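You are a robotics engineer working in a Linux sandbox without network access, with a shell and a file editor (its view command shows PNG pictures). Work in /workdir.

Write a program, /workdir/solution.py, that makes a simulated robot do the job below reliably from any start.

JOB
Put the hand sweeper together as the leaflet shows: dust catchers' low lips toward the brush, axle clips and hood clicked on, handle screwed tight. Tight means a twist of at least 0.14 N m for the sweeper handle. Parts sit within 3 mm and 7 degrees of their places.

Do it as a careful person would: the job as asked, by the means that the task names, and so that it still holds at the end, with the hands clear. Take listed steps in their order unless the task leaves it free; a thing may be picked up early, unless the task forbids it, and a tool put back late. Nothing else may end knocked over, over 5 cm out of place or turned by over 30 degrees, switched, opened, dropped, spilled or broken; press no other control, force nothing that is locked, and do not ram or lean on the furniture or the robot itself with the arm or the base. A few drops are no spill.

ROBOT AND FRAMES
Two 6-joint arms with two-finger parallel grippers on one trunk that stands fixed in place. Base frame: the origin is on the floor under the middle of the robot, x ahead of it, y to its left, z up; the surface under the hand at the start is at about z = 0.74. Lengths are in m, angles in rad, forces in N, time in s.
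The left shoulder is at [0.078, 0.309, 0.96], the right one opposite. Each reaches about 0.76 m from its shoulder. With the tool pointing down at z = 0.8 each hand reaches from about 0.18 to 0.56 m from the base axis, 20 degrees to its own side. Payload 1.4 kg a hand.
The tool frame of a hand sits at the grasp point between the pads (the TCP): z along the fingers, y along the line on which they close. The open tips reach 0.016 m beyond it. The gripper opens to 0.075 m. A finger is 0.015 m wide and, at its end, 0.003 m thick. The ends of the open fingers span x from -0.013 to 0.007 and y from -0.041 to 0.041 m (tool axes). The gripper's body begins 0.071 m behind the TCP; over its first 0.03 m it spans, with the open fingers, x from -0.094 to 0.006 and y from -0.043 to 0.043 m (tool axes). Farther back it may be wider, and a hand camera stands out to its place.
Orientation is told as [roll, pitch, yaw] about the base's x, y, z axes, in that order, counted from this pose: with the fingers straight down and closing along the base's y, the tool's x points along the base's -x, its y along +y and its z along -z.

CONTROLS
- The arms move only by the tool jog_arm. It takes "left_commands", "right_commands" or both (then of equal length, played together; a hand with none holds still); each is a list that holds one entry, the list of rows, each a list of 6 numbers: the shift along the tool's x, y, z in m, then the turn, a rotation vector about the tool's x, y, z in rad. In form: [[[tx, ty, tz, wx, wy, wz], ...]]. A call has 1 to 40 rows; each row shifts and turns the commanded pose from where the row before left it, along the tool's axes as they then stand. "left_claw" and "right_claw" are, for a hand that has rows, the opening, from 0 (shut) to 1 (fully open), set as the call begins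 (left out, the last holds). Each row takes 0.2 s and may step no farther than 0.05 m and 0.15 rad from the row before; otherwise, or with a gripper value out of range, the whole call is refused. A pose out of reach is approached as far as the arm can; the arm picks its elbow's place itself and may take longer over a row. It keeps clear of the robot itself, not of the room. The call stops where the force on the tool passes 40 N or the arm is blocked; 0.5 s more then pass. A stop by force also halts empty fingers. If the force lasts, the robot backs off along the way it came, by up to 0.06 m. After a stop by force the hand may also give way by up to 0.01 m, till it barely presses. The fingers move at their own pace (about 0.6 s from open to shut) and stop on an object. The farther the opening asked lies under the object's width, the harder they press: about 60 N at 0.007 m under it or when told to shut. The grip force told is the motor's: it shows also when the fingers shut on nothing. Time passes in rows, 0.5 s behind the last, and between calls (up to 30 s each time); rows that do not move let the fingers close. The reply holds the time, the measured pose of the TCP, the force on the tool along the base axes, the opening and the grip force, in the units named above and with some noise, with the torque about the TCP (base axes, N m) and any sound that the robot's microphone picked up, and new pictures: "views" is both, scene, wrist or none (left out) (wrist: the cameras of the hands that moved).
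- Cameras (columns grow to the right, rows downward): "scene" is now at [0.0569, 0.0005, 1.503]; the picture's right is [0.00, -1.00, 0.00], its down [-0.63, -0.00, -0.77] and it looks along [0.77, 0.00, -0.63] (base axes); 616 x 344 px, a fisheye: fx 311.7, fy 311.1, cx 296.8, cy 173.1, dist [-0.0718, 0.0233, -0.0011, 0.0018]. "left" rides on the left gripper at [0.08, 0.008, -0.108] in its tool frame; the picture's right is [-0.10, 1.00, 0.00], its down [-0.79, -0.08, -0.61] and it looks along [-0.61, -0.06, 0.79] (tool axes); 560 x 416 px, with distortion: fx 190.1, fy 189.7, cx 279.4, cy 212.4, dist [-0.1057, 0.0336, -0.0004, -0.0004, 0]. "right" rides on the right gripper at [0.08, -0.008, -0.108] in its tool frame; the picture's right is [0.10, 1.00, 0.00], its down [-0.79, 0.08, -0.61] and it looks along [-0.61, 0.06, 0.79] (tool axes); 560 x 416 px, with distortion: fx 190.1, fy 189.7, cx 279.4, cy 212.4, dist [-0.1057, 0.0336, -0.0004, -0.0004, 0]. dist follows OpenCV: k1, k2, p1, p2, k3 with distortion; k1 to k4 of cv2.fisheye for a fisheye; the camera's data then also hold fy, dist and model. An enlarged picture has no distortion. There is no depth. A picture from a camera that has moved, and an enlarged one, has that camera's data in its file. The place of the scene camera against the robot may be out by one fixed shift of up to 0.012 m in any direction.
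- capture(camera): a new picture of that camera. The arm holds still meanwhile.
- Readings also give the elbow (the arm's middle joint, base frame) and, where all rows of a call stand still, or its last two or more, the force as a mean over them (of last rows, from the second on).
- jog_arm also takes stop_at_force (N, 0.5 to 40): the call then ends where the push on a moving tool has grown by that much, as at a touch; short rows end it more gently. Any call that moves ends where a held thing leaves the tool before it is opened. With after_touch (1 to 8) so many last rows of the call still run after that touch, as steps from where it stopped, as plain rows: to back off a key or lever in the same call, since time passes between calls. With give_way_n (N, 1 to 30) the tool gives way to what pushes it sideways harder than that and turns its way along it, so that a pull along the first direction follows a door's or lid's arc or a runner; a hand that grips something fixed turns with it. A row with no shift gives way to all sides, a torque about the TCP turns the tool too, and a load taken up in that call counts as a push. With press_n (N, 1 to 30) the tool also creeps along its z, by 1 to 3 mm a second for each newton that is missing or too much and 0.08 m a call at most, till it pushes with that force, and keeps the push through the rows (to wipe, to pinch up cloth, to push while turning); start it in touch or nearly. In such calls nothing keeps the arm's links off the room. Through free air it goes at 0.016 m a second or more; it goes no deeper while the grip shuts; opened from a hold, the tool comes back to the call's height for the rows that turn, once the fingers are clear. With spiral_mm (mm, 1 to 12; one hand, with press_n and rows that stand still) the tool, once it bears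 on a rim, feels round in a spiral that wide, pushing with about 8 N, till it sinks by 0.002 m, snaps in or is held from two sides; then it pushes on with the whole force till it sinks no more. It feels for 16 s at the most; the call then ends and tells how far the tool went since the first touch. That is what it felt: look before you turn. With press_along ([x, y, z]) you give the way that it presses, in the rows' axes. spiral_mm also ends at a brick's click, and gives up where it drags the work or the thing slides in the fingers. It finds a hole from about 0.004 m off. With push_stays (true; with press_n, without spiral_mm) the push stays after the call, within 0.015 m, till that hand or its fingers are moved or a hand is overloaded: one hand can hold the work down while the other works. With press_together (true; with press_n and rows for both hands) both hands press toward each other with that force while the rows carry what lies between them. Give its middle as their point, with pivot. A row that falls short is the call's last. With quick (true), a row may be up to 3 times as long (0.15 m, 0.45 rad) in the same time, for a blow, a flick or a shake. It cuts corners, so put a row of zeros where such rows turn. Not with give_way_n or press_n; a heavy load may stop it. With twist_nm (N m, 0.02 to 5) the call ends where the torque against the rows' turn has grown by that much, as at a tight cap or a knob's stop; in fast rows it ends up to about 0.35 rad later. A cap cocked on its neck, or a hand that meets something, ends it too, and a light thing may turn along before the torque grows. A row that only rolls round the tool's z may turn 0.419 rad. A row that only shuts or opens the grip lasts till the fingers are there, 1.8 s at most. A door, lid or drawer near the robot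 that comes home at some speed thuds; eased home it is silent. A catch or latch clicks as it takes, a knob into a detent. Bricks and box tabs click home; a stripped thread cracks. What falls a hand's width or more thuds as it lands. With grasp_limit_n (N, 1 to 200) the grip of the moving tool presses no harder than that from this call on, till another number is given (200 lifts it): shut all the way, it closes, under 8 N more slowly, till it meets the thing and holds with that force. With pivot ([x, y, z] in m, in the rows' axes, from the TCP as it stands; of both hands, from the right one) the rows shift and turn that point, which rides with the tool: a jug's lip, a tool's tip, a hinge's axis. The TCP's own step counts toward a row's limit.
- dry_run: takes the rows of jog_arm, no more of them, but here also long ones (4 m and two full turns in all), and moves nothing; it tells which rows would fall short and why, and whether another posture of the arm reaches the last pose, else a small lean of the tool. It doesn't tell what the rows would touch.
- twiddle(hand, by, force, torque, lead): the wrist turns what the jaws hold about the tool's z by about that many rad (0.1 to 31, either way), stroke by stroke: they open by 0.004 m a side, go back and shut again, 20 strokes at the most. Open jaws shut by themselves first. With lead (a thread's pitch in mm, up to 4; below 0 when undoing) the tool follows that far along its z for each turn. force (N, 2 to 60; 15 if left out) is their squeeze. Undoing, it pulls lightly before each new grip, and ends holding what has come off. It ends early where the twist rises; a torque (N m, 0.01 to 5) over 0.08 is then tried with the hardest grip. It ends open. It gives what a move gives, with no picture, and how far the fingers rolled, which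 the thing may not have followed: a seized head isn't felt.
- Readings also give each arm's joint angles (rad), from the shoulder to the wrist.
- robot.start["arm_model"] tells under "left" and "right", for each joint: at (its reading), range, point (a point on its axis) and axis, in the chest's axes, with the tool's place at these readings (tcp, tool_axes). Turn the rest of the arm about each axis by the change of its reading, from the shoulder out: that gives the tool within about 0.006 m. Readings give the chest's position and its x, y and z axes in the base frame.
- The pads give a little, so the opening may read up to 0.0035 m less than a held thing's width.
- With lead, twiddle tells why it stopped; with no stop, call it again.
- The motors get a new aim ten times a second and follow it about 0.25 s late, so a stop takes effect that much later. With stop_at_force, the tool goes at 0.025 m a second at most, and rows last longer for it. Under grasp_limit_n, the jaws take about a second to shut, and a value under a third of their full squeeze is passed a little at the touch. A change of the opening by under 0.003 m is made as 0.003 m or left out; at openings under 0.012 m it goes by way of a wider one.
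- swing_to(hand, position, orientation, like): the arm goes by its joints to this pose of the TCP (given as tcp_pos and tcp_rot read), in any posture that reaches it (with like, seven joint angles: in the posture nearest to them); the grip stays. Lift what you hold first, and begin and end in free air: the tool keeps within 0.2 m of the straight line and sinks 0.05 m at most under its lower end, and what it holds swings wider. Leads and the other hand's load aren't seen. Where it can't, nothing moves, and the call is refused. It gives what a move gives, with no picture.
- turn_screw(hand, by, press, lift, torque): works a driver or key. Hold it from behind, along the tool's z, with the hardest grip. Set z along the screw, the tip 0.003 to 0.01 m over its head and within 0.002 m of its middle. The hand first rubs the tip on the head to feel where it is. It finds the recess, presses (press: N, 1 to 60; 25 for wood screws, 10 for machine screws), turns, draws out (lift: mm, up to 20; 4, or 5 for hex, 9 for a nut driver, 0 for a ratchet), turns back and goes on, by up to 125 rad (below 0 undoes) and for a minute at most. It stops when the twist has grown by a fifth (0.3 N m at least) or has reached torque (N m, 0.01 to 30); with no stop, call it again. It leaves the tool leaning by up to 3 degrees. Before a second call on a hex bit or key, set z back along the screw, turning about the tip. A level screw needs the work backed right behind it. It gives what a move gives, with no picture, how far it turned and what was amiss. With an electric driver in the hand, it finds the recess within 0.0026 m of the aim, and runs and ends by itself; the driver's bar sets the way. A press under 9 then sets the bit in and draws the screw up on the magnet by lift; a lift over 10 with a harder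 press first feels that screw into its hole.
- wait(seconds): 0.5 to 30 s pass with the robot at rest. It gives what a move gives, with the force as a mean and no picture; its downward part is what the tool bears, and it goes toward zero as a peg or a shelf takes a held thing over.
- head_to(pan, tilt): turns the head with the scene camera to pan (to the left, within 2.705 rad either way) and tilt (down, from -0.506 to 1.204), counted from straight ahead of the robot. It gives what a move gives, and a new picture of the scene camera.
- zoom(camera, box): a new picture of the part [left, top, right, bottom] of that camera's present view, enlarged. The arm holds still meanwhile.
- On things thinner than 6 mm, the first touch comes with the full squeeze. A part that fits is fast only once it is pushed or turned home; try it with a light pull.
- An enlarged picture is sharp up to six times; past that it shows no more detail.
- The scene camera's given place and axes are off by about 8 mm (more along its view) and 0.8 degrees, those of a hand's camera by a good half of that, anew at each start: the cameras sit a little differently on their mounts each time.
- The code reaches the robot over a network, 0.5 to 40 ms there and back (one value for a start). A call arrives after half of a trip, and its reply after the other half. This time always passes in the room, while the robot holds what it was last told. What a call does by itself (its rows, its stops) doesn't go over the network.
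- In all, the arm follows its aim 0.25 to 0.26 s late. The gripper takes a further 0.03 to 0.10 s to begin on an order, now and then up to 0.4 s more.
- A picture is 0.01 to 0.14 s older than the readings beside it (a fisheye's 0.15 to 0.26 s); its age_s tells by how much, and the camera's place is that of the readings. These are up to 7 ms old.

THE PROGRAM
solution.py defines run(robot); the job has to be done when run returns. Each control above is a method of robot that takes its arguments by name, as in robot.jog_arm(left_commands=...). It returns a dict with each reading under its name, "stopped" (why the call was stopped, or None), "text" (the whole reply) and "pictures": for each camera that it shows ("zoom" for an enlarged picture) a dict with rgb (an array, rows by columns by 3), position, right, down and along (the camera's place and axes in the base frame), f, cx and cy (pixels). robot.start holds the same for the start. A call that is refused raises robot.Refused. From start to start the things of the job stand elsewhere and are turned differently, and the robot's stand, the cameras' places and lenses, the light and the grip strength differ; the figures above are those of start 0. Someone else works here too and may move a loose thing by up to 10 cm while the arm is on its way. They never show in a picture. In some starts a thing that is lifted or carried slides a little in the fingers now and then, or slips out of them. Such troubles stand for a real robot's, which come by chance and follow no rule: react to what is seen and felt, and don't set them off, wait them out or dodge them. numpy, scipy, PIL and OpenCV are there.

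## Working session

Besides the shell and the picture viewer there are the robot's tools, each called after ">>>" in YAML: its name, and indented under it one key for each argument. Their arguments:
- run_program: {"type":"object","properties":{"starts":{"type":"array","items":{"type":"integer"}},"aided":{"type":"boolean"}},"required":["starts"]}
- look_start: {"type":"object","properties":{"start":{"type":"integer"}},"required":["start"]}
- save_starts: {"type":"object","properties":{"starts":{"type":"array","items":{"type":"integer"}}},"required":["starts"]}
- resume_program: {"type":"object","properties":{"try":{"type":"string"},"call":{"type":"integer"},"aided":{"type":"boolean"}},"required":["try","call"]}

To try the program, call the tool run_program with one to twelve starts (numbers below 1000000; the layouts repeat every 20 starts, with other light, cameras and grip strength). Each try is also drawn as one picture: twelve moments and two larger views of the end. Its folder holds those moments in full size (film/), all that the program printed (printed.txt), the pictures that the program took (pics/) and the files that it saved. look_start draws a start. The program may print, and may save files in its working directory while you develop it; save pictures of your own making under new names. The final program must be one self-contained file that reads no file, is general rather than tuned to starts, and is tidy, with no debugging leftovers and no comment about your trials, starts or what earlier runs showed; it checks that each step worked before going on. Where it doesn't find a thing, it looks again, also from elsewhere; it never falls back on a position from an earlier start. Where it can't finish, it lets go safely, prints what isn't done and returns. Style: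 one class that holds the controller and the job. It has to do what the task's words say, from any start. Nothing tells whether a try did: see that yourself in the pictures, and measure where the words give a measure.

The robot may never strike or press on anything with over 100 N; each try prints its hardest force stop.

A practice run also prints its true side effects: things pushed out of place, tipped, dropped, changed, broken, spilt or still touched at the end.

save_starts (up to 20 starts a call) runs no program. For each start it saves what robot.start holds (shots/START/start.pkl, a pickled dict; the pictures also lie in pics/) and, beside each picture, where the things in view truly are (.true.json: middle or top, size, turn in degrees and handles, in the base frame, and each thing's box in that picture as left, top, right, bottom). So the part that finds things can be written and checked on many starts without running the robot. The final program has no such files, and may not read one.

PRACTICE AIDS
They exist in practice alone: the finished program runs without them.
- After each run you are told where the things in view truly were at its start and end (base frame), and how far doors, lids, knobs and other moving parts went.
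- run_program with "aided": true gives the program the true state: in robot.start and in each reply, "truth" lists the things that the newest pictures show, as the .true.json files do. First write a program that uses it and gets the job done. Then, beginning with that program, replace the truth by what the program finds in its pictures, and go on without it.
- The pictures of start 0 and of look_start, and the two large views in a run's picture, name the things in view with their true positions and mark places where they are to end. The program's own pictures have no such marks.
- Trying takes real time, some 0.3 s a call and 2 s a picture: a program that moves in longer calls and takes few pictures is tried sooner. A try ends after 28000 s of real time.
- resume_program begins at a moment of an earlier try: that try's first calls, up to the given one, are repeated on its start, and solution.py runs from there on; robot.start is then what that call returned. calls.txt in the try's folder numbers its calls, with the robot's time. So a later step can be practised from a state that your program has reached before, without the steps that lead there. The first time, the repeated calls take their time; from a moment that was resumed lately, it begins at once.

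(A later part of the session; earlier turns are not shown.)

```bash
cd /workdir && cmp solution.py dev/final_051.py && echo same && wc -l solution.py && grep -n "JOINT_HIGH\|JOINT_LOW\|def strain\|def joints_for\|def line\|offsets" solution.py
```

```text
same
1861 solution.py
321:JOINT_LOW = np.array([-2.5, -1.5, 0.2, -1.27, -1.5, -2.04])
322:JOINT_HIGH = np.array([2.5, 2.0, 2.75, 1.76, 1.5, 2.04])
705:        rows, weights, offsets, strengths = [], [], [], []
712:                offsets.append(offset)
718:        candidates = np.concatenate(offsets), np.concatenate(strengths)
928:            SimpleNamespace(side=side, slots=slice(first, first + 6), offsets=np.zeros(6), lead=np.zeros(6),
967:        return inverse(self.board) @ tool_of(arm.side, (arm.joints if joints is None else joints) + arm.offsets)
969:    def joints_for(self, arm, tool):
970:        return joints_of(arm.side, self.board @ tool)[0] - arm.offsets
976:            end = tool_of(arm.side, np.clip(joints, JOINT_LOW, JOINT_HIGH))
1018:    def line(self, arm, start, end):
1198:        """How the tool's true pose changes with the board's pose and the joints' offsets."""
1230:        """Correct the board's pose and the joints' offsets by the fixed things in a view (a Kalman step)."""
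1252:                each.offsets = each.offsets + step[each.slots]
1312:    def strain(self, arm, tool):
1316:        joints = joints - arm.offsets
1317:        spare = np.minimum(joints - JOINT_LOW, JOINT_HIGH - joints)
1318:        spare[2] = 1 if stretch > 200 and joints[2] > JOINT_LOW[2] + 0.05 else 0
1586:    def line_up(self, arm, goal):
```

```bash
cd /workdir && sed -n 1,420p solution.py
```

```text
"""Puts a hand sweeper together from its kit with two camera-guided arms.

The kit and the hands are modelled as convex solids whose edges are fitted to the cameras' pictures. That tells
where the parts lie, how the hands hold them, and where the hands truly are. Lengths are in mm, joint angles in
rad, all other angles in degrees, and poses are 4 x 4 matrices.
"""
import collections
import contextlib
import functools
import itertools
import math
from types import SimpleNamespace

import cv2
import numpy as np
from scipy.spatial.transform import Rotation

X, Y, Z = np.eye(3)


# ---------------------------------------------------------------- rigid motions

def turn(vector):
    """Rotation matrix of a rotation vector given in degrees."""
    return Rotation.from_rotvec(np.array(vector, float), degrees=True).as_matrix()


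def turn_of(matrix):
    """Rotation vector, in degrees, of a rotation matrix or a pose."""
    return Rotation.from_matrix(matrix[:3, :3]).as_rotvec(degrees=True)


def pose(place=(0, 0, 0), axes=np.eye(3)):
    result = np.eye(4)
    result[:3, :3], result[:3, 3] = axes, place
    return result


def inverse(a):
    return pose(-a[:3, :3].T @ a[:3, 3], a[:3, :3].T)


def carry(a, points):
    return np.asarray(points, float) @ a[:3, :3].T + a[:3, 3]


def shifted(a, shift):
    return pose(a[:3, 3] + shift, a[:3, :3])


def turned(a, vector, about=None):
    """Pose a, turned by a rotation vector about a point (its own origin if none)."""
    about = a[:3, 3] if about is None else np.asarray(about, float)
    return pose(about, turn(vector)) @ pose(-about) @ a


def screw(six):
    return pose(six[:3], turn(six[3:]))


def screw_of(a):
    return np.r_[a[:3, 3], turn_of(a)]


def gap(a, b):
    """Shift and turn, along the common axes, that take pose a to pose b."""
    return np.r_[b[:3, 3] - a[:3, 3], turn_of(b[:3, :3] @ a[:3, :3].T)]


def unit(v):
    v = np.asarray(v, float)
    return v / (np.linalg.norm(v, axis=-1, keepdims=True) + 1e-12)


def norm(v):
    return float(np.linalg.norm(v))


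# ---------------------------------------------------------------- shapes

WOOD, GREY, YELLOW, BLUE, WHITE, RED, BLACK, STEEL, TABLE, UNKNOWN = range(10)
PAINTS = np.array([[170, 140, 100], [98, 103, 112], [210, 175, 45], [55, 92, 145],
                   [180, 180, 176], [170, 50, 50], [36, 36, 38], [135, 135, 135],
                   [105, 125, 145], [90, 90, 90]], float)
VIVID = (YELLOW, BLUE)
# How the paints look, in light and in shade, once the board is brought to its own colour.
PALETTE = [(WOOD, (170, 140, 100)), (WOOD, (90, 70, 48)), (WHITE, (110, 113, 92)), (WHITE, (190, 195, 160)),
           (YELLOW, (85, 58, 12)), (YELLOW, (200, 158, 50)), (YELLOW, (225, 183, 90)), (RED, (90, 28, 14)),
           (RED, (170, 75, 60)), (RED, (205, 135, 122)), (TABLE, (134, 152, 143)), (TABLE, (80, 94, 92)),
           (BLUE, (35, 42, 60)), (BLUE, (55, 85, 115)), (BLUE, (86, 116, 152)), (BLACK, (30, 26, 22)),
           (BLACK, (42, 42, 36)), (GREY, (88, 90, 86))]


def loft(lower, upper, paint, round_=False, drawn=True):
    """A convex solid between two rings of points. Only drawn solids give edges to fit."""
    lower, upper = np.array(lower, float), np.array(upper, float)
    count = len(lower)
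    corners = np.r_[lower, upper]
    low2, up2 = np.roll(lower, -1, 0), np.roll(upper, -1, 0)
    normals = unit(np.r_[np.cross(up2 - lower, upper - low2),
                         [np.cross(lower, low2).sum(0), np.cross(upper, up2).sum(0)]])
    anchors = np.r_[(lower + low2 + upper + up2) / 4, [lower.mean(0), upper.mean(0)]]
    normals *= np.sign(((anchors - corners.mean(0)) * normals).sum(1))[:, None]
    sides = normals[:count]
    caps = [np.tile(normals[count + i], (count, 1)) for i in (0, 1)]
    edges = np.concatenate([np.stack([lower, low2, sides, caps[0]], 1),
                            np.stack([upper, up2, sides, caps[1]], 1),
                            np.stack([lower, upper, sides, np.roll(sides, 1, 0)], 1)])
    smooth = np.r_[np.zeros(2 * count, bool), np.full(count, round_)]
    keep = slice(None) if drawn else slice(0)
    return SimpleNamespace(planes=np.c_[normals, (normals * anchors).sum(1)], corners=corners,
                           edges=edges[keep], smooth=smooth[keep], paint=paint)


def box(xs, ys, zs, paint, drawn=True):
    ring = [(xs[0], ys[0]), (xs[1], ys[0]), (xs[1], ys[1]), (xs[0], ys[1])]
    return loft(*[[(x, y, z) for x, y in ring] for z in zs], paint, drawn=drawn)


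def prism(outline, ys, paint):
    """An outline of (x, z) points, drawn out along y."""
    return loft(*[[(x, y, z) for x, z in outline] for y in ys], paint)


def rod(axis, through, ends, radii, paint, sides=24, drawn=True, rims=(True, True)):
    """A cylinder or cone along axis 0, 1 or 2. rims tells which of its ends show as edges."""
    angles = (np.arange(sides) + 0.5) * 2 * np.pi / sides
    rings = [np.roll(np.c_[np.full(sides, end), r * np.cos(angles), r * np.sin(angles)], axis, 1)
             + through for end, r in zip(ends, np.broadcast_to(radii, 2))]
    solid = loft(*rings, paint, round_=True)
    keep = np.repeat([*rims, True], sides) & drawn
    solid.edges, solid.smooth = solid.edges[keep], solid.smooth[keep]
    return solid


def around(middle, half):
    return middle - half, middle + half


def shape(solids):
    """Solids packed into arrays for ray casting."""
    most = max(len(s.planes) for s in solids)
    dots = np.concatenate([np.linspace(a, b, int(norm(b - a) / 10) + 2) for s in solids for a, b in s.edges[:, :2]]
                          + [s.corners for s in solids])
    return SimpleNamespace(
        dots=dots[np.unique(np.rint(dots / 3), axis=0, return_index=True)[1]],
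        planes=np.array([np.r_[s.planes, np.tile(s.planes[-1], (most - len(s.planes), 1))]
                         for s in solids], np.float32),
        low=np.array([s.corners.min(0) for s in solids], np.float32),
        high=np.array([s.corners.max(0) for s in solids], np.float32),
        middle=(dots.min(0) + dots.max(0)) / 2, hulls=[s.corners for s in solids],
        edges=np.concatenate([s.edges for s in solids]),
        smooth=np.concatenate([s.smooth for s in solids]),
        paints=np.array([s.paint for s in solids]))


def cast(bodies, origin, rays):
    """Depth, surface normal, paint and body number where rays first meet (shape, pose) bodies."""
    depth, normal = np.full(len(rays), 1e5), np.tile(Z, (len(rays), 1))
    paint, owner = np.full(len(rays), TABLE), np.full(len(rays), -1)
    for number, (form, place) in enumerate(bodies):
        start = carry(inverse(place), origin).astype(np.float32)
        ways = (rays @ place[:3, :3] + 1e-9).astype(np.float32)
        a, b = (form.low.min(0) - start) / ways, (form.high.max(0) - start) / ways
        near = np.flatnonzero(np.minimum(a, b).max(1).clip(0) <= np.maximum(a, b).min(1))
        enter, leave = np.float32(0), np.float32(1e5)
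        for k in range(3):
            a = (form.low[:, k] - start[k]) / ways[near, k, None]
            b = (form.high[:, k] - start[k]) / ways[near, k, None]
            enter, leave = np.maximum(enter, np.minimum(a, b)), np.minimum(leave, np.maximum(a, b))
        ray, solid = np.nonzero(enter <= leave)
        ray = near[ray]
        slope = np.einsum('pkc,pc->pk', form.planes[solid, :, :3], ways[ray])
        reach = (form.planes[:, :, 3] - form.planes[:, :, :3] @ start)[solid] / (slope + 1e-12)
        entries = np.where(slope < 0, reach, -1e9)
        face, first = entries.argmax(1), entries.max(1)
        hit = (first <= np.where(slope >= 0, reach, 1e9).min(1)) & (first > 0) & (first < depth[ray])
        order = np.flatnonzero(hit)
        order = order[np.argsort(-first[order])]
        ray, solid = ray[order], solid[order]
        depth[ray], paint[ray], owner[ray] = first[order], form.paints[solid], number
        normal[ray] = form.planes[solid, face[order], :3] @ place[:3, :3].T
    return depth, normal, paint, owner


def clearance(bodies, points, radii, far=12.0):
    """The least room between balls and (shape, pose) bodies, told up to far."""
    least, radii = far, np.broadcast_to(radii, len(points))
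    for form, place in bodies:
        local, reach = carry(inverse(place), points), far + radii[:, None]
        near = np.flatnonzero(((local > form.low.min(0) - reach) & (local < form.high.max(0) + reach)).all(1))
        local = local[near]
        outside = np.maximum(form.low - local[:, None], local[:, None] - form.high).clip(0)
        apart = np.linalg.norm(outside, axis=2)
        point, solid = np.nonzero(apart < reach[near])
        if len(point):
            planes = form.planes[solid]
            depth = (np.einsum('pkc,pc->pk', planes[:, :, :3], local[point]) - planes[:, :, 3]).max(1)
            room = np.where(depth > 0, np.maximum(depth, apart[point, solid]), depth)
            least = min(least, float((room - radii[near[point]]).min()))
    return least


# ---------------------------------------------------------------- the kit (mm)
# The board's axes are the working frame: x away from the robot, y to its left, z up from its top.

SIDES = (1, -1)
ORIGIN = (0, 0, 0)
BOARD_HALF = np.array([160, 410])
TABLE_TOP = -9
NEST = (40, 0, 0)
AXLE_HEIGHT = 20.5
WHEEL_STANDS = [(-110.5, y, AXLE_HEIGHT) for y in (90, 30, -30, -90)]
ROLLER_STAND = (-120.5, -265.3, 20.2)
COMB_STANDS = [(-55.1, -265.4, 2), (-15.1, -265.4, 2)]
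HANDLE_STAND = (125, -365, 4)
SEARCHED = (200, 500)  # Loose parts are looked for this far from the middle of the board.


def board_shape():
    solids = [box((-160, 160), (-410, 410), (TABLE_TOP, 0), WOOD),
              box((-159, 159), (-409, 409), (-40, -0.5), WOOD, drawn=False),
              box((-260, 420), (-600, 700), (-40, TABLE_TOP), TABLE, drawn=False),
              box((-68, -2.2), around(-265.4, 85.2), (0, 9.7), WOOD),
              box(around(HANDLE_STAND[0], 20.1), around(HANDLE_STAND[1], 20.1), (0, 15.7), WOOD)]
    cradles = [(stand, 7.5, 13.6) for stand in WHEEL_STANDS] + [(ROLLER_STAND, 76, 82.2)]
    for s in SIDES:
        for t in SIDES:
            solids += [box((NEST[0] + t * 76.9, NEST[0] + t * 86.3), (s * 85.3, s * 106.7), (0, 9.7), WOOD),
                       box((NEST[0] + t * 51.4, NEST[0] + t * 72.8), (s * 110.7, s * 120.2), (0, 9.7), WOOD),
                       box(around(60 + t * 25, 11.7), (-245 + s * 45.4, -245 + s * 66), (0, 7.3), WOOD)]
        for (x, y, _), inner, outer in cradles:
            ys = (y + s * inner, y + s * outer)
            solids.append(box(around(x, 9.7), ys, (0, 17.5), WOOD))
            solids += [box((x + t * 4.5, x + t * 9.7), ys, (17.5, 22.6), WOOD) for t in SIDES]
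    return shape(solids)


def frame_shape():
    solids = []
    for s in SIDES:
        solids += [box((s * 72.1, s * 76), (-110, 110), (0, 28), GREY),
                   box((s * 30, s * 72.1), (-76, 76), (0, 4), GREY),
                   box((-72.1, 72.1), (s * 107, s * 110), (0, 28), GREY)]
        for ys, notches in (((s * 76, s * 86.1), (-36, 0, 36)), ((s * 102, s * 107), (-36, 36))):
            solids.append(box((-72.1, 72.1), ys, (0, 17.7), GREY))
            starts = [(-72.1, -72.1)] + [(x + 3.4, x + 5) for x in notches]
            ends = [(x - 3.4, x - 5) for x in notches] + [(72.1, 72.1)]
            for (a, a_top), (b, b_top) in zip(starts, ends):
                solids.append(prism([(a, 17.7), (b, 17.7), (b, 26), (b_top, 28), (a_top, 28), (a, 26)], ys, GREY))
        for t in SIDES:
            peg, ys = (t * 58, s * 81, 0), (s * 71, s * 76)
            solids += [rod(2, peg, (28, 31.8), 2.4, GREY, 12), rod(2, peg, (31.8, 34.6), (2.4, 1.2), GREY, 12),
                       box(around(t * 25, 4.55), ys, (0, 16), GREY)]
            cheek = ((4.55, 16), (1.8, 16), (1.8, 26), (2.9, 28), (4.55, 28))
            solids += [prism([(t * 25 + u * x, z) for x, z in cheek], ys, GREY) for u in SIDES]
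    return shape(solids)


def wheel_shape():
    return shape([rod(1, ORIGIN, (-4, 4), 20, BLACK), rod(1, ORIGIN, (-6.6, 6.6), 14.6, WHITE),
                  rod(1, ORIGIN, (-12.3, 12.3), 3, STEEL, 12)]
                 + [rod(1, ORIGIN, (s * 4, s * 6), (20, 18), BLACK) for s in SIDES])


def roller_shape():
    return shape([rod(1, ORIGIN, (-50, 50), 18.5, BLACK, rims=(False, False)),
                  rod(1, ORIGIN, (-68, 68), 8.1, YELLOW), rod(1, ORIGIN, (-74.9, 74.9), 7.3, BLACK),
                  rod(1, ORIGIN, (-83.6, 83.6), 3, STEEL, 12)]
                 + [rod(1, ORIGIN, (s * 68, s * 69.7), (8.1, 7.35), YELLOW) for s in SIDES]
                 + [rod(1, ORIGIN, (s * 83.6, s * 84.8), (3, 2), STEEL, 12) for s in SIDES])


def clip_shape():
    return shape([box((-68.1, 68.1), (-4.9, 4.9), (0, 5.8), YELLOW),
                  box((-15.8, 15.8), (-2.7, 2.7), (5.8, 24.6), YELLOW)]
                 + [box(around(x, 2.3), (-4, 4), (-3, 0), YELLOW) for x in (-36, 0, 36)]
                 + [rod(2, (s * 58, 0, 0), (-0.02, 5.82), 2.8, BLACK, 12) for s in SIDES])


def comb_shape():
    return shape([box((-1.45, 1.45), (-75.5, 75.5), (8, 17.9), BLUE),
                  box((-1.45, 1.45), (-15.8, 15.8), (17.9, 35.9), BLUE),
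                  box((-1, 1), (-70, 70), (0, 8), UNKNOWN, drawn=False)]
                 + [box((-1.45, 1.45), (s * 70, s * 75.4), (0, 8), BLUE) for s in SIDES])


def catcher_shape():
    """Its low lip is at +x."""
    return shape([box((-20.35, 20.35), (-74.9, 74.9), (0, 2), WHITE),
                  box((-20.35, -18), (-74.9, 74.9), (2, 22), WHITE),
                  box((18, 20.35), (-74.9, 74.9), (2, 6.7), WHITE),
                  box((-17.4, 12), (-2.3, 2.3), (2, 45.9), WHITE)]
                 + [box((-18, 18), (s * 72.6, s * 74.9), (2, 22), WHITE) for s in SIDES])


def hood_shape():
    rings = [[(x, y, z), (-x, y, z), (-x, -y, z), (x, -y, z)] for x, y, z in ((79.4, 113.9, 0.5), (78.4, 112.3, 36.8))]
    return shape([loft(*rings, RED), rod(2, ORIGIN, (36.8, 56.5), 13.8, BLACK, rims=(True, False)),
                  rod(2, ORIGIN, (56.5, 56.6), 13.8, STEEL), rod(2, ORIGIN, (56.6, 56.65), 7.2, BLACK)])


def handle_shape():
    """From the tip of its thread upward."""
    profile = [((0, 2), (3.3, 4.8), BLACK, (True, False)), ((2, 12), 4.8, BLACK, (False, False)),
               ((12, 23), 11, STEEL, (True, False)), ((23, 27.5), (11, 8), STEEL, (False, False)),
               ((27.5, 53), 8, STEEL, (False, False)), ((53, 56), (12.2, 13.2), BLACK, (True, False)),
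               ((56, 128), 13.2, BLACK, (False, False)), ((128, 133), (13.2, 9.6), BLACK, (False, True))]
    return shape([rod(2, ORIGIN, ends, radii, paint, rims=rims) for ends, radii, paint, rims in profile])


# ---------------------------------------------------------------- hands and arms

DOWN = np.diag([-1.0, 1.0, -1.0])
PAD = np.array([-2.0, 0.0, 10.0])  # The middle of the pads, in the tool's axes.
FINGER_FRONT = 6.5
FINGER_CUTS = np.array([(16, -6.8, 2.45), (-11.5, -26.5, 7.35), (-38, -43, 18.4), (-60, -93, 27.4)])  # z, back, thick
FRICTION = np.array([7.5, 11.0, 8.5, 6.5, 5.5, 5.0]) / 1000  # How far each joint trails its aim.
BACKLASH = 0.004
STIFFNESS = np.array([80.0, 80.0, 80.0, 10.0, 10.0, 10.0])  # N m per rad
JOINT_LOW = np.array([-2.5, -1.5, 0.2, -1.27, -1.5, -2.04])
JOINT_HIGH = np.array([2.5, 2.0, 2.75, 1.76, 1.5, 2.04])


@functools.lru_cache(maxsize=64)
def hand_shape(opening):
    solids = [box((-94, 10), (-46, 46), (-101, -62), UNKNOWN, drawn=False),
              rod(2, (-44.5, 0, 0), (-270, -101), 42, UNKNOWN, 12, drawn=False),
              box((-15, 85), (-14, 14), (-142, -116), UNKNOWN, drawn=False),
              box((72, 110), (-24, 24), (-138, -109), UNKNOWN, drawn=False)]
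    for s in SIDES:
        inner = s * (opening / 2 + 0.23)
        rings = [[(FINGER_FRONT, inner, z), (FINGER_FRONT, inner + s * thick, z),
                  (back, inner + s * thick, z), (back, inner, z)] for z, back, thick in FINGER_CUTS]
        solids += [loft(a, b, BLACK) for a, b in zip(rings, rings[1:])]
        solids.append(box((-94, 10), (inner - s * 3, inner + s * 28), (-72, -52), UNKNOWN, drawn=False))
    return shape(solids)


@functools.lru_cache(maxsize=None)
def hand_balls(opening):
    """Centres and radii of balls that cover the hand, in the tool's axes."""
    balls = [(86, y, -116, 15) for y in (-14, -5, 5, 14)] + [(x, 0, -122, 12) for x in range(0, 80, 15)]
    balls += [(-44.5, 0, -125, 46), (-44.5, 0, -166, 68), (-44.5, 0, -215, 50), (-44.5, 0, -260, 44)]
    balls += [(x, y, z, 11) for x in np.linspace(-87, 0, 7) for y in np.linspace(-38, 38, 6) for z in (-72, -95)]
    for z in (16, 14, 11, 8, 4, 0, -5, -11, -18, -25, -32, -39, -46, -53, -60, -68):
        back, thick = (np.interp(-z, -FINGER_CUTS[:, 0], FINGER_CUTS[:, k]) for k in (1, 2))
        balls += [(x, s * (opening / 2 + out), z, max(-z - 5, 0) / 15) for s in SIDES for out in (0, thick)
                  for x in np.linspace(back, FINGER_FRONT, 4 + int(-back / 12))]
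    balls = np.array(balls, float)
    return balls[:, :3], balls[:, 3]


TIPS = hand_balls(0)[0][:, 2] > 5
JAW_PLAY = 13  # The fingers open this much wider than a part.


def first_joint(side):
    return np.array([60.0, 300.0 if side == 'left' else -300.0, 960.0])


def joints_of(side, tool):
    """The six joint angles for a tool pose in the base frame, and how far the arm stretches for it."""
    x, y, z = tool[:3, :3].T
    wrist = tool[:3, 3] - 166.1 * z - 44.5 * x - first_joint(side)
    swing = math.atan2(wrist[1], wrist[0])
    out = np.array([math.cos(swing), math.sin(swing), 0])
    pitch = math.atan2(z @ out, z[2]) % math.tau
    far, high = wrist @ out - 20 - 74 * math.sin(pitch), wrist[2] - 74 * math.cos(pitch)
    stretch = math.hypot(far, high)
    elbow = math.acos(max(-1, min(0.975, (stretch ** 2 - 264 ** 2 - 252.2 ** 2) / (2 * 264 * 252.2))))
    shoulder = math.atan2(far, high) - math.atan2(252.2 * math.sin(elbow), 264 + 252.2 * math.cos(elbow))
    hinge = Z * math.sin(pitch) - out * math.cos(pitch)
    aside = math.asin(max(-1, min(1, z[1] * out[0] - z[0] * out[1])))
    return np.array([swing, shoulder, elbow, pitch - shoulder - elbow, aside,
                     math.atan2(-y @ hinge, -x @ hinge)]), stretch


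def tool_of(side, joints):
    a = np.degrees(joints)
    links = ((first_joint(side), Z), (20 * X, Y), (264 * Z, Y), (252.2 * Z, Y), (74 * Z, -X), (166.1 * Z, -Z))
    turns = turn([axis * angle for (_, axis), angle in zip(links, a)])
    tool = np.eye(4)
    for (offset, _), axes in zip(links, turns):
        tool = tool @ pose(offset, axes)
    return tool @ pose(44.5 * X)


def trunk_room(side, joints):
    """How near the hand's camera and body come to the space that the robot keeps clear round its trunk."""
    centres = carry(tool_of(side, joints), [(87, 0, -117), (-49, 0, -78)])
    beyond = np.c_[centres[:, 0], np.abs(centres[:, 1]), centres[:, 2]] - (159, 276, 853)
    return (np.linalg.norm(beyond.clip(0), axis=1) - (17, 70)).min()


def give(side, joints, point, push):
    """How far the aim must lie beyond the springy joints for a point of the tool to push upward (N)."""
    tool = tool_of(side, joints) @ pose(point)
    rates = np.array([gap(tool, tool_of(side, joints + nudge) @ pose(point)) for nudge in np.eye(6) * 1e-5]) * 1e5
    return push * rates[:, 2] / 1000 / STIFFNESS


# ---------------------------------------------------------------- kinds of parts

PITCHES = (-20, -10, 0, 10, 20, 30, 40, 48)
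FIRST_TURN = 30  # The handle is turned this far into its thread before it is let go.
HALF_TURN = pose(axes=turn(180 * Z))


def grasps(deepest, closing, approach, width, final=False, cost=0.0, pitches=PITCHES, liked=15, leeway=25):
    """Ways to hold a part, each a tool pose in its axes, with the fingertips reaching as far as deepest."""
    found = []
    for y in (closing, -closing):
        for pitch in pitches:
            axes = np.array([np.cross(y, approach), y, approach]).T @ turn(-pitch * Y)
            beyond = max((np.array([x, 0, FINGER_CUTS[0, 0]]) - PAD) @ axes.T @ approach
                         for x in (FINGER_FRONT, FINGER_CUTS[0, 1]))
            found.append(SimpleNamespace(tool=pose(deepest - axes @ PAD - beyond * approach, axes), width=width,
                                         way=approach, final=final, onward=[],
                                         cost=cost + ((pitch - liked) / leeway) ** 2))
```

```bash
cd /workdir && sed -n 860,1330p solution.py
```

```text
            dots = carry(fit.motion @ flat, sort.form.dots)
            fits.append(weighed(fit, flat, 0.07 if clearance(bodies, dots, 0, 1) > -2 else -0.1))
    return max(fits, key=lambda fit: fit.worth)


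def spot(view, sort, bodies, hint=None):
    """The best fit of a part of this kind that is in the picture and not among bodies, or None."""
    tried, fits = [], [] if hint is None else [fit_loose(view, sort, hint, bodies, 3.5)]
    for place in sightings(view, sort, bodies)[:60]:
        if len(tried) < 6 and all(norm(gap(place, b)[:3]) > 12 or norm(gap(place, b)[3:]) > 14 for b in tried):
            tried.append(place)
            fits.append(fit_loose(view, sort, rested(view, sort.form, place, bodies), bodies, 3.5))
    for fit in sorted(fits, key=lambda fit: -fit.worth)[:2]:
        fits.append(fit_loose(view, sort, fit.pose, bodies, 3))
    return max(fits, key=lambda fit: fit.worth, default=None)
# ---------------------------------------------------------------- the job

ROW_GRAIN = np.repeat([0.1, 0.01], 3)  # The robot takes rows in whole steps of so many mm and degrees.
WRIST_BOX = (160, 80, 400, 260)  # What lies round the fingertips in a hand camera's picture.
FINGER_BOX = (160, 150, 400, 328)
HEAD_TURNS = ((0.25, 1.0), (0.0, 0.9), (0.5, 0.9), (-0.25, 1.0))
SCOUTING = ((60, 270), (-60, 270), (-20, 60))
ENOUGH_EDGES = 70
REST = {'left': (230, 480, 990), 'right': (260, -345, 985)}  # In the base frame, as is the meeting point.
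MEETING = (410, 0, 865)
SURROUNDINGS = shape([box((205, 400), (-900, 900), (-40, 400), UNKNOWN),
                      box((-400, 400), (-900, -560), (-40, 900), UNKNOWN)])
HOVER = 24
FAR_PICK = 493  # A part that the arm has to stretch farther for is better dragged nearer first.
HANDY = -50  # The x on the board that the hands reach best.
HOOK_TILTS = (-10, 5, 20, 32, 42, 50, 58)
DRAGGING_COST = 30
SEATING_PUSH = 3.5  # N
SLOT_PUSH = 8  # N
FLEX = 0.38  # mm per N that the hand bends unknown to the motors.
CLIP_TOP = 33.8
ASIDES = np.array([0 * X, 0 * X, X, -X, Y, -Y, 1.8 * X, -1.8 * X])  # Where to aim anew with a part that catches.
THREAD_PITCH = 2.5
THREAD_PUSH = 2.5  # N
THREAD_SQUEEZE = 22  # N
FREE_TWIST = 0.07  # N m that the wrist's friction adds to its reading.
TIGHT = 0.14  # N m
MOST_SETBACKS = 8


class Setback(Exception):
    """A step didn't come out as it should."""


def holds(arm, hold):
    """Whether the fingers are as far apart as on a part in this hold."""
    return max(hold.width - 4.5, 0.3 * hold.width) < arm.opening < hold.width + 1.5


def sits(sort, place, seat):
    """Whether a part in this pose lies in a seat, any way round that looks the same."""
    misses = (gap(seat, rolled(sort, place @ twin, seat)) for twin in sort.twins)
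    return any(norm(miss[:3]) < 3.5 and norm(miss[3:]) < 6 for miss in misses)


class SweeperJob:
    """Puts the sweeper together, steering each hand by what its own camera sees."""

    def __init__(self, robot):
        self.robot, self.heard = robot, ''
        self.board = pose((470, 120, 749))
        self.doubt = np.diag(np.r_[10, 10, 4, 0.3, 0.3, 1, np.tile(np.radians([0.8, 1, 1.5, 2, 2, 2]), 2)] ** 2)
        self.left, self.right = self.arms = [
            SimpleNamespace(side=side, slots=slice(first, first + 6), offsets=np.zeros(6), lead=np.zeros(6),
                            lags=np.array([-FRICTION, FRICTION]), joints=np.zeros(6), load=None, push=0,
                            parked=False, astray=False, unsure=False, unseen=0)
            for side, first in (('left', 6), ('right', 12))]
        self.read(robot.start)
        for arm in self.arms:
            arm.aim, arm.goal, arm.seen_at = arm.told, arm.joints, arm.joints
            arm.lens = view_of(robot.start['pictures'][arm.side])
            arm.mount = arm.told_mount = inverse(arm.told) @ arm.lens.told
        self.ground = SimpleNamespace(form=board_shape(), pose=pose())
        self.frame = SimpleNamespace(form=frame_shape(), pose=pose(NEST))
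        stands = ([(WHEEL, stand) for stand in WHEEL_STANDS] + [(COMB, stand) for stand in COMB_STANDS]
                  + [(ROLLER, ROLLER_STAND), (HANDLE, HANDLE_STAND)])
        self.parts = [SimpleNamespace(kind=sort, form=sort.form, pose=stand and pose(stand), home=stand and pose(stand),
                                      stands=bool(stand), goal=None, awkward=False, drags=0,
                                      failed=collections.Counter())
                      for sort, stand in stands + [(sort, None) for sort in (HOOD, CATCHER, CATCHER, CLIP, CLIP)]]

    # ------------------------------------------------------------ moving

    def read(self, reply):
        self.heard += reply.get('heard') or ''
        for arm in self.arms:
            axes = Rotation.from_euler('xyz', reply[arm.side + '_tcp_rot']).as_matrix() @ DOWN
            arm.opening = reply[arm.side + '_gripper_width'] * 1000
            arm.angles = reply[arm.side + '_joint angles']
            arm.twist = reply[arm.side + '_wrist_torque'][2]
            arm.force = np.array(reply.get(arm.side + '_mean force', reply[arm.side + '_ft_force']))
            self.note_pose(arm, pose(np.array(reply[arm.side + '_tcp_pos']) * 1000, axes))

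    def note_pose(self, arm, told):
        swing, arm.told, arm.joints = arm.joints[0], told, joints_of(arm.side, told)[0]
        arm.play = np.clip(arm.joints[0] - swing, -BACKLASH, BACKLASH)
        arm.joints[0] -= arm.play
        if arm.load:
            arm.load.pose = self.where(arm) @ arm.grip

    def where(self, arm, joints=None):
        """The tool's true pose over the board, for joint angles as the motors tell them."""
        return inverse(self.board) @ tool_of(arm.side, (arm.joints if joints is None else joints) + arm.offsets)

    def joints_for(self, arm, tool):
        return joints_of(arm.side, self.board @ tool)[0] - arm.offsets

    def send(self, arm, aims, opening=None, **options):
        """Lead the commanded pose through the joint angles in aims."""
        rows = []
        for joints in aims:
            end = tool_of(arm.side, np.clip(joints, JOINT_LOW, JOINT_HIGH))
            whole = gap(arm.aim, end)
            for count in range(int(max(norm(whole[:3]) / 48, norm(whole[3:]) / 8.3)) + 1, 0, -1):
                step = np.round(screw_of(inverse(arm.aim) @ end) / count / ROW_GRAIN) * ROW_GRAIN
                arm.aim = arm.aim @ screw(step)
                rows.append([*step[:3] / 1000, *np.radians(step[3:])])
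        if opening is not None:
            options[arm.side + '_claw'] = float(np.clip(opening / 75, 0, 1))
        for first in range(0, len(rows), 40):
            reply = self.robot.jog_arm(**{arm.side + '_commands': [rows[first:first + 40]]}, **options)
            self.read(reply)
            trouble = reply['stopped'] or next((reply[key] for key in reply
                                                if 'out of reach' in key and not arm.astray), None)
            if trouble:
                for each in self.arms:
                    each.aim, each.goal, each.lead, each.astray = each.told, each.joints, np.zeros(6), True
                raise Setback(f'the {arm.side} arm stopped: {trouble}')

    def bearing(self, arm):
        """What the aim needs on top to bear the load's weight and to push down as wanted."""
        point, weight = (arm.grip[:3, 3], arm.load.kind.weight) if arm.load else (PAD, 0)
        return give(arm.side, arm.goal, point, weight - arm.push) if weight or arm.push else 0

    def drive(self, arm, path, pace=1.0, free=True, **options):
        """Ease along a path of joint angles, leading each joint by its friction, which free moves tell."""
        path, arm.parked = np.array([arm.goal] + list(path)), False
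        tools = [tool_of(arm.side, joints) for joints in path]
        steps = np.array([gap(a, b) for a, b in zip(tools, tools[1:])])
        lengths = np.maximum(np.linalg.norm(steps[:, :3], axis=1) / 42, np.linalg.norm(steps[:, 3:], axis=1) / 7.5)
        marks = np.r_[0, np.cumsum(lengths + 1e-6)]
        count = int(marks[-1] * 1.57 / pace) + 1
        aims = []
        for mark in marks[-1] * (1 - np.cos(np.pi * np.arange(1, count + 1) / count)) / 2:
            joints = np.array([np.interp(mark, marks, column) for column in path.T])
            arm.lead = np.clip(arm.lead + 4 * (joints - arm.goal), *arm.lags)
            arm.goal = joints
            aims.append(joints + arm.lead + self.bearing(arm))
        self.send(arm, aims, **options)
        if free:
            steady = (arm.lags == arm.lead) & ((path[-1] - path[max(len(path) - 3, 0)]) * [[-1], [1]] > 0.015)
            arm.lags = arm.lags + 0.25 * steady * np.clip(arm.goal - arm.joints, -0.008, 0.008)

    def line(self, arm, start, end):
        """Joint angles along the straight way between two tool poses."""
        first, last = self.joints_for(arm, start), self.joints_for(arm, end)
        count = int(max(norm(end[:3, 3] - start[:3, 3]) / 15, np.abs(last - first).max() / 0.1)) + 1
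        path = []
        for share in np.arange(1, count + 1) / count:
            axes = self.where(arm, first + share * (last - first))[:3, :3]
            path.append(self.joints_for(arm, pose(start[:3, 3] + share * (end[:3, 3] - start[:3, 3]), axes)))
        return path

    def move(self, arm, tool, pace=0.2, **options):
        self.drive(arm, self.line(arm, self.where(arm, arm.goal), tool), pace, **options)

    def shift(self, arm, way, pace=0.2):
        self.move(arm, shifted(self.where(arm, arm.goal), way), pace, free=False)

    def settle(self, arm):
        """Lead the joints that friction keeps a little off their goals somewhat harder."""
        for _ in range(2):
            if 1.5 < norm(gap(self.where(arm), self.where(arm, arm.goal))[:3]) < 8:
                miss = arm.goal - arm.joints
                lead = np.where(miss * arm.lead > 0, arm.lead + miss, np.where(miss > 0, arm.lags[1], arm.lags[0]))
                arm.lead = np.where(np.abs(miss) > 0.002, lead, arm.lead)
                self.send(arm, [arm.goal + arm.lead + self.bearing(arm)])

    def rates(self, arm):
        """How the load's pose changes with each joint."""
        return np.transpose([gap(arm.load.pose, self.where(arm, arm.joints + nudge) @ arm.grip)
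                             for nudge in np.eye(6) * 1e-5]) * 1e5

    def rest_joints(self, arm):
        """Aim each joint at where it stands, in the middle of its friction."""
        arm.goal, arm.lead = arm.joints, np.r_[arm.play, arm.lags.mean(0)[1:]]

    def square_up(self, arm, place):
        """Coax the wrist through its friction till the load is neither aside of a place nor turned from it.

        The shoulder's swing stays as it is: it has play, which only a picture tells.
        """
        rates = self.rates(arm)
        measure = np.array([np.r_[unit(rates[:3, 0]), 0, 0, 0], np.r_[0, 0, 0, 1.3 * Z]])
        lead, start = np.zeros(6), arm.joints
        for _ in range(6):
            self.rest_joints(arm)
            arm.goal = np.r_[arm.joints[0], start[1:4], arm.joints[4:]]
            miss = measure @ gap(arm.load.pose, place)
            if np.abs(miss).max() < 0.25:
                break
            step = np.r_[0, 0, 0, 0, np.linalg.solve(measure @ rates[:, 4:], miss)]
            way, lag = np.sign(step), np.where(step > 0, arm.lags[1], arm.lags[0])
            lead = np.where(np.abs(step) > 0.001, way * np.maximum(way * lead + 0.0015, way * lag - 0.001), arm.lead)
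            self.send(arm, [arm.goal + step + lead + self.bearing(arm)])
        self.rest_joints(arm)

    def glide(self, arm, place):
        """A step of the load down to a place, by two joints that never turn back, so their friction stays the same."""
        rates, way = self.rates(arm)[:3], gap(arm.load.pose, place)[:3]
        if way[2] < 0:
            pitch = min(np.linalg.lstsq(rates[:, [1, 3]], way, rcond=None)[0][1], 0)
            step = np.array([0, (way[2] - rates[2, 3] * pitch) / rates[2, 1], 0, pitch, 0, 0])
            arm.lead[[1, 3]] = arm.lags[1, 1], arm.lags[0, 3]
            self.send(arm, [arm.goal + share * step + arm.lead + self.bearing(arm) for share in (0.5, 0.9, 1)])
            arm.goal = arm.goal + step

    def set_jaws(self, arm, opening, rows=3, **options):
        self.send(arm, [joints_of(arm.side, arm.aim)[0]] * rows, opening, **options)

    def travel(self, arm, tool, **options):
        """Up, across just above whatever is in the way, and down to a tool pose."""
        start = self.where(arm, arm.goal)
        opening = max(arm.opening, options.get('opening', 0))
        wanted = min(22, self.room(arm, start, opening, 25) + 25) if norm(gap(start, tool)[:3]) < 30 else 22
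        for height in np.arange(min(start[2, 3], tool[2, 3]), 260, 15):
            a, b = (shifted(end, Z * max(height - end[2, 3], 0)) for end in (start, tool))
            across = self.line(arm, a, b)
            if all(self.room(arm, self.where(arm, joints), opening, 25) > wanted
                   for joints in [self.joints_for(arm, a)] + across):
                break
        self.drive(arm, self.line(arm, start, a) + across + self.line(arm, b, tool), **options)

    def park(self, arm):
        """Take a hand out of the way. After a stop, this also makes its commanded pose known again."""
        if not arm.parked:
            self.travel(arm, inverse(self.board) @ pose(REST[arm.side], DOWN))
        if arm.astray:
            self.read(self.robot.swing_to(hand=arm.side, position=[value / 1000 for value in REST[arm.side]],
                                          orientation=[0, 0, 0], like=list(arm.angles)))
            arm.aim, arm.goal, arm.lead = pose(REST[arm.side], DOWN), arm.joints, np.zeros(6)
        arm.parked, arm.astray = True, False

    def room(self, arm, tool, opening, far=8, alone=False):
        """How near the hand, with its load, would come to the things on the board."""
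        centres, radii = hand_balls(round(opening))
        if arm.load:
            centres = np.r_[centres, carry(arm.grip, arm.load.form.dots)]
            radii = np.r_[radii, np.zeros(len(arm.load.form.dots))]
        other = self.other(arm)
        bodies = self.bodies(arm.load, other.load) if alone else self.bodies(arm.load) + [self.hand(other)]
        return clearance(bodies, carry(tool, centres), radii, far)

    def other(self, arm):
        return self.right if arm is self.left else self.left

    # ------------------------------------------------------------ seeing

    def bodies(self, *without):
        return [(thing.form, thing.pose) for thing in [self.ground, self.frame] + self.parts
                if thing.pose is not None and all(thing is not other for other in without)]

    def hand(self, arm):
        return hand_shape(round(arm.opening, 1)), self.where(arm)

    def hands(self):
        return [self.hand(arm) for arm in self.arms]

    def picture(self, camera, frame=None):
        if frame is None:
            return view_of(self.robot.capture(camera=camera)['pictures'][camera])
        return view_of(self.robot.zoom(camera=camera, box=[float(edge) for edge in frame])['pictures']['zoom'])

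    def find_mount(self, arm):
        """Where the hand's camera really sits, from the look of the fingers."""
        self.set_jaws(arm, 70)
        view = self.picture(arm.side, FINGER_BOX)
        view.pose = arm.mount
        fit = wide_fit(view, [(hand_shape(round(arm.opening, 1)), pose())], [], arm.mount, [4, 4, 8, .3, .3, .3])
        if fit.share < 0.5:
            raise Setback(f'the {arm.side} camera does not see its fingers')
        arm.mount = inverse(fit.motion) @ arm.mount

    def survey(self, first=False):
        """Enlarged views of both halves of the board from the head, with the hands out of the way."""
        for arm in self.arms:
            self.park(arm)
        spread = [45, 45, 5, .7, .7, 3] if first else [12, 12, 12, .7, .7, 1]
        for pan, tilt in HEAD_TURNS:
            whole = view_of(self.robot.head_to(pan=pan, tilt=tilt)['pictures']['scene'])
            whole.pose, whole.hidden_by = inverse(self.board) @ whole.told, self.hands()
            fit = wide_fit(whole, self.bodies(), [], pose(), spread)
            if fit.share > 0.5:
                break
        else:
            raise Setback('the work board is not in sight')
        whole.pose = inverse(fit.motion) @ whole.pose
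        if first:
            seen, eye = whole.told @ inverse(whole.pose), whole.told[:3, 3]
            place = eye + (seen[:3, 3] - eye) * (self.board[2, 3] - eye[2]) / (seen[2, 3] - eye[2])
            self.board = pose((place + seen[:3, 3]) / 2 * [1, 1, 0] + self.board[2, 3] * Z, turn(turn_of(seen) * Z))
        views = []
        for middle in pixels_of(whole, [(0, 230, 0), (0, -210, 0)]):
            view = self.picture('scene', np.clip([middle - 92, middle + 92], 0, whole.size).ravel())
            axes = whole.pose[:3, :3] @ whole.told[:3, :3].T @ view.told[:3, :3]
            view.pose, view.hidden_by = pose(whole.pose[:3, 3], axes), self.hands()
            fit = wide_fit(view, self.bodies(), [], pose(), [5, 5, 8, .7, .7, .7])
            view.pose = inverse(fit.motion) @ view.pose
            views.append(view)
        return views

    def scout(self, arm, far, aside):
        """A view from a hand's camera, held high over its own side of the board."""
        self.park(self.other(arm))
        self.travel(arm, pose((far, aside if arm is self.left else -aside, 170), turn(-30 * Y) @ DOWN))
        return self.look(arm)

    def spot_missing(self, views):
        for part in self.parts:
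            if part.pose is None:
                fits = filter(None, (spot(view, part.kind, self.bodies(), part.home) for view in views))
                fit = max(fits, key=lambda fit: fit.worth, default=None)
                if fit and fit.share > 0.5 and fit.count * fit.share > 14:
                    part.pose = fit.pose

    def search(self):
        """Look for the missing parts from the head, and then from closer by."""
        self.spot_missing(self.survey())
        for arm, (far, aside) in itertools.product(self.arms, SCOUTING):
            if any(part.pose is None for part in self.parts):
                self.spot_missing([self.scout(arm, far, aside)])

    def sensitivity(self, arm):
        """How the tool's true pose changes with the board's pose and the joints' offsets."""
        tool, table = self.where(arm), np.zeros((6, 18))
        table[:, :6] = np.transpose([gap(tool, screw(nudge) @ tool) for nudge in np.eye(6) * 1e-3]) * 1e3
        table[:, arm.slots] = np.transpose([gap(tool, self.where(arm, arm.joints + nudge))
                                            for nudge in np.eye(6) * 1e-5]) * 1e5
        return table

    def framing(self, arm, part):
        """The part of a hand camera's picture that holds the fingertips, their surroundings and a part."""
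        local = carry(inverse(self.where(arm) @ arm.mount) @ part.pose, part.form.dots)
        pixels = to_pixels(arm.lens, local[local[:, 2] > 0.4 * np.linalg.norm(local, axis=1)])
        pixels = np.r_[pixels - 25, pixels + 25, np.reshape(WRIST_BOX, (2, 2))].clip(0, arm.lens.size)
        return np.r_[pixels.min(0), pixels.max(0)]

    def look(self, arm, part=None):
        """A picture from a hand's camera, enlarged round a part if one is given, that tells where the hand is."""
        view = self.picture(arm.side, part and self.framing(arm, part))
        self.note_pose(arm, view.told @ inverse(arm.told_mount))
        drift = np.zeros(18)
        drift[:3] = 0.4
        drift[arm.slots] = np.minimum(0.002 + 0.01 * np.abs(arm.joints - arm.seen_at).max(), 0.007)
        self.doubt, arm.seen_at = self.doubt + np.diag(drift ** 2), arm.joints
        view.sure = self.take_bearings(arm, view)
        if part and not view.sure:
            whole = self.look(arm)
            if norm(gap(view.told, whole.told)) > 0.7:  # The arm was still swaying.
                view = self.picture(arm.side, self.framing(arm, part))
            view.sure = whole.sure
        view.pose, view.hidden_by = self.where(arm) @ arm.mount, self.hands()
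        return view

    def take_bearings(self, arm, view):
        """Correct the board's pose and the joints' offsets by the fixed things in a view (a Kalman step)."""
        table, tool = self.sensitivity(arm), self.where(arm)
        view.pose, view.hidden_by = tool @ arm.mount, self.hands()
        marks = [self.ground, self.frame] + [part for part in self.parts
                                             if part.goal is not None and part.kind.spin is None]
        fit = None
        for more in (0, 1, 3):
            doubt = self.doubt + np.diag(np.r_[np.full(3, 3.0), 0, 0, 0.3, np.full(12, 0.005)] * more) ** 2
            trial = wide_fit(view, [(mark.form, mark.pose) for mark in marks], self.bodies(*marks), pose(tool[:3, 3]),
                             1.2 * np.sqrt(np.diag(table @ doubt @ table.T)))
            if not fit or trial.share > fit.share + 0.06:
                fit, before = trial, doubt
            if fit.share > 0.66 or fit.count < ENOUGH_EDGES / 2:
                break
        if fit.share < 0.55 or fit.count < (ENOUGH_EDGES if fit.share < 0.85 else ENOUGH_EDGES / 2):
            return False
        noise = fit.doubt + np.diag([0.1, 0.1, 0.1, 0.05, 0.05, 0.05]) ** 2
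        gain, so_far = before @ table.T @ np.linalg.inv(table @ before @ table.T + noise), np.zeros(18)
        for _ in range(3):
            step = gain @ (gap(self.where(arm), inverse(fit.motion) @ tool) + table @ so_far) - so_far
            self.board, so_far = self.board @ inverse(screw(step[:6])), so_far + step
            for each in self.arms:
                each.offsets = each.offsets + step[each.slots]
        self.doubt = before - gain @ table @ before
        for each in self.arms:
            self.note_pose(each, each.told)
        return True

    def refit(self, view, part, shift, tilt):
        """Measure a part's pose anew. Tells whether it was seen."""
        shift, tilt = ((1.2, 1, 0.2), 0.2) if part.stands else (shift, tilt)
        fit = fit_part(view, part.kind, part.pose, self.bodies(part), shift, tilt)
        seen = fit.share > 0.52 and fit.count > 20
        if seen:
            part.pose = fit.pose
        return seen

    def find_again(self, view, part):
        """Measure a loose part whose pose is only roughly known, or find where it has gone to."""
        if part.stands and self.refit(view, part, 0, 0):
            return
        sort, bodies, part.stands = part.kind, self.bodies(part), False
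        fits = [fit_loose(view, sort, part.pose, bodies, 4)]
        if fits[0].share < 0.75 or fits[0].count < 30:
            fits += filter(None, [spot(view, sort, bodies)])
        best = max(fits, key=lambda fit: fit.worth)
        twins = sorted([best.pose, best.pose @ HALF_TURN], key=lambda twin: norm(gap(part.pose, twin)[3:]))
        twins = twins if sort is CATCHER else twins[:1]
        best = max((fit_loose(view, sort, twin, bodies, 2) for twin in twins), key=lambda fit: fit.worth)
        if best.share < 0.55 or best.count < 25:
            part.pose = None
            raise Setback(f'the {sort.name} is not where it was')
        part.pose = best.pose

    def refit_frame(self, view):
        """The frame has a little play in its nest, and takes the fitted parts along."""
        fitted = [part for part in self.parts if part.goal is not None]
        rigid = [self.frame] + [part for part in fitted if part.kind.clicks]
        fit = fine_fit([view], [(thing.form, thing.pose) for thing in rigid], self.bodies(*rigid), self.frame.pose,
                       [0.7, 0.7, 0.4, 0.05, 0.05, 0.25], reaches=(4, 2))
        if fit.share > 0.5:
            for thing in [self.frame] + fitted:
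                thing.pose = fit.motion @ thing.pose

    def refit_load(self, view, arm, slack=1.0):
        """Measure how the hand holds its load, which may have slid or swung between the pads."""
        part, pad, best = arm.load, shifted(self.where(arm), self.where(arm)[:3, :3] @ PAD), None
        for wide in (slack, 4):
            spread = np.minimum(wide * np.array([1.5, 0.6, 1.5, 1, 3, 1]), [9, 1, 9, 1.5, 20, 1.5])
            fit = wide_fit(view, [(part.form, part.pose)], self.bodies(part), pad, spread)
            if not best or fit.share > best.share + 0.08:
                best = fit
            if best.share > 0.62:
                break
        seen = best.share > 0.38 and best.count > 15
        if seen:
            part.pose = rolled(part.kind, best.motion @ part.pose, part.pose)
            arm.grip = inverse(self.where(arm)) @ part.pose
        return seen

    # ------------------------------------------------------------ planning

    def strain(self, arm, tool):
        """How near a tool pose lies to the end of the arm's range: 0 well within, over 5 beyond it."""
        tool = self.board @ tool
        joints, stretch = joints_of(arm.side, tool)
        joints = joints - arm.offsets
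        spare = np.minimum(joints - JOINT_LOW, JOINT_HIGH - joints)
        spare[2] = 1 if stretch > 200 and joints[2] > JOINT_LOW[2] + 0.05 else 0
        strain = max((stretch - 470) / 7.5, (0.25 - spare.min()) * 28, 0)
        return max(strain, (22 - trunk_room(arm.side, joints)) / 2.5) if tool[0, 3] < 420 and strain < 6 else strain

    def ways(self, part, place, pairs):
        """Those (arm, hold) pairs with which a part can be taken from or put at a pose, each with its cost."""
        found, bodies = [], self.bodies(part) + [(SURROUNDINGS, pose())]
        for arm, hold in pairs:
            tool, lenient = place @ hold.tool, float(arm.load is part or part.awkward)
            if (place[:3, :3] @ hold.way)[2] > -0.4:
                continue
            strain = self.strain(arm, tool)
            if strain < 5 + lenient:
```

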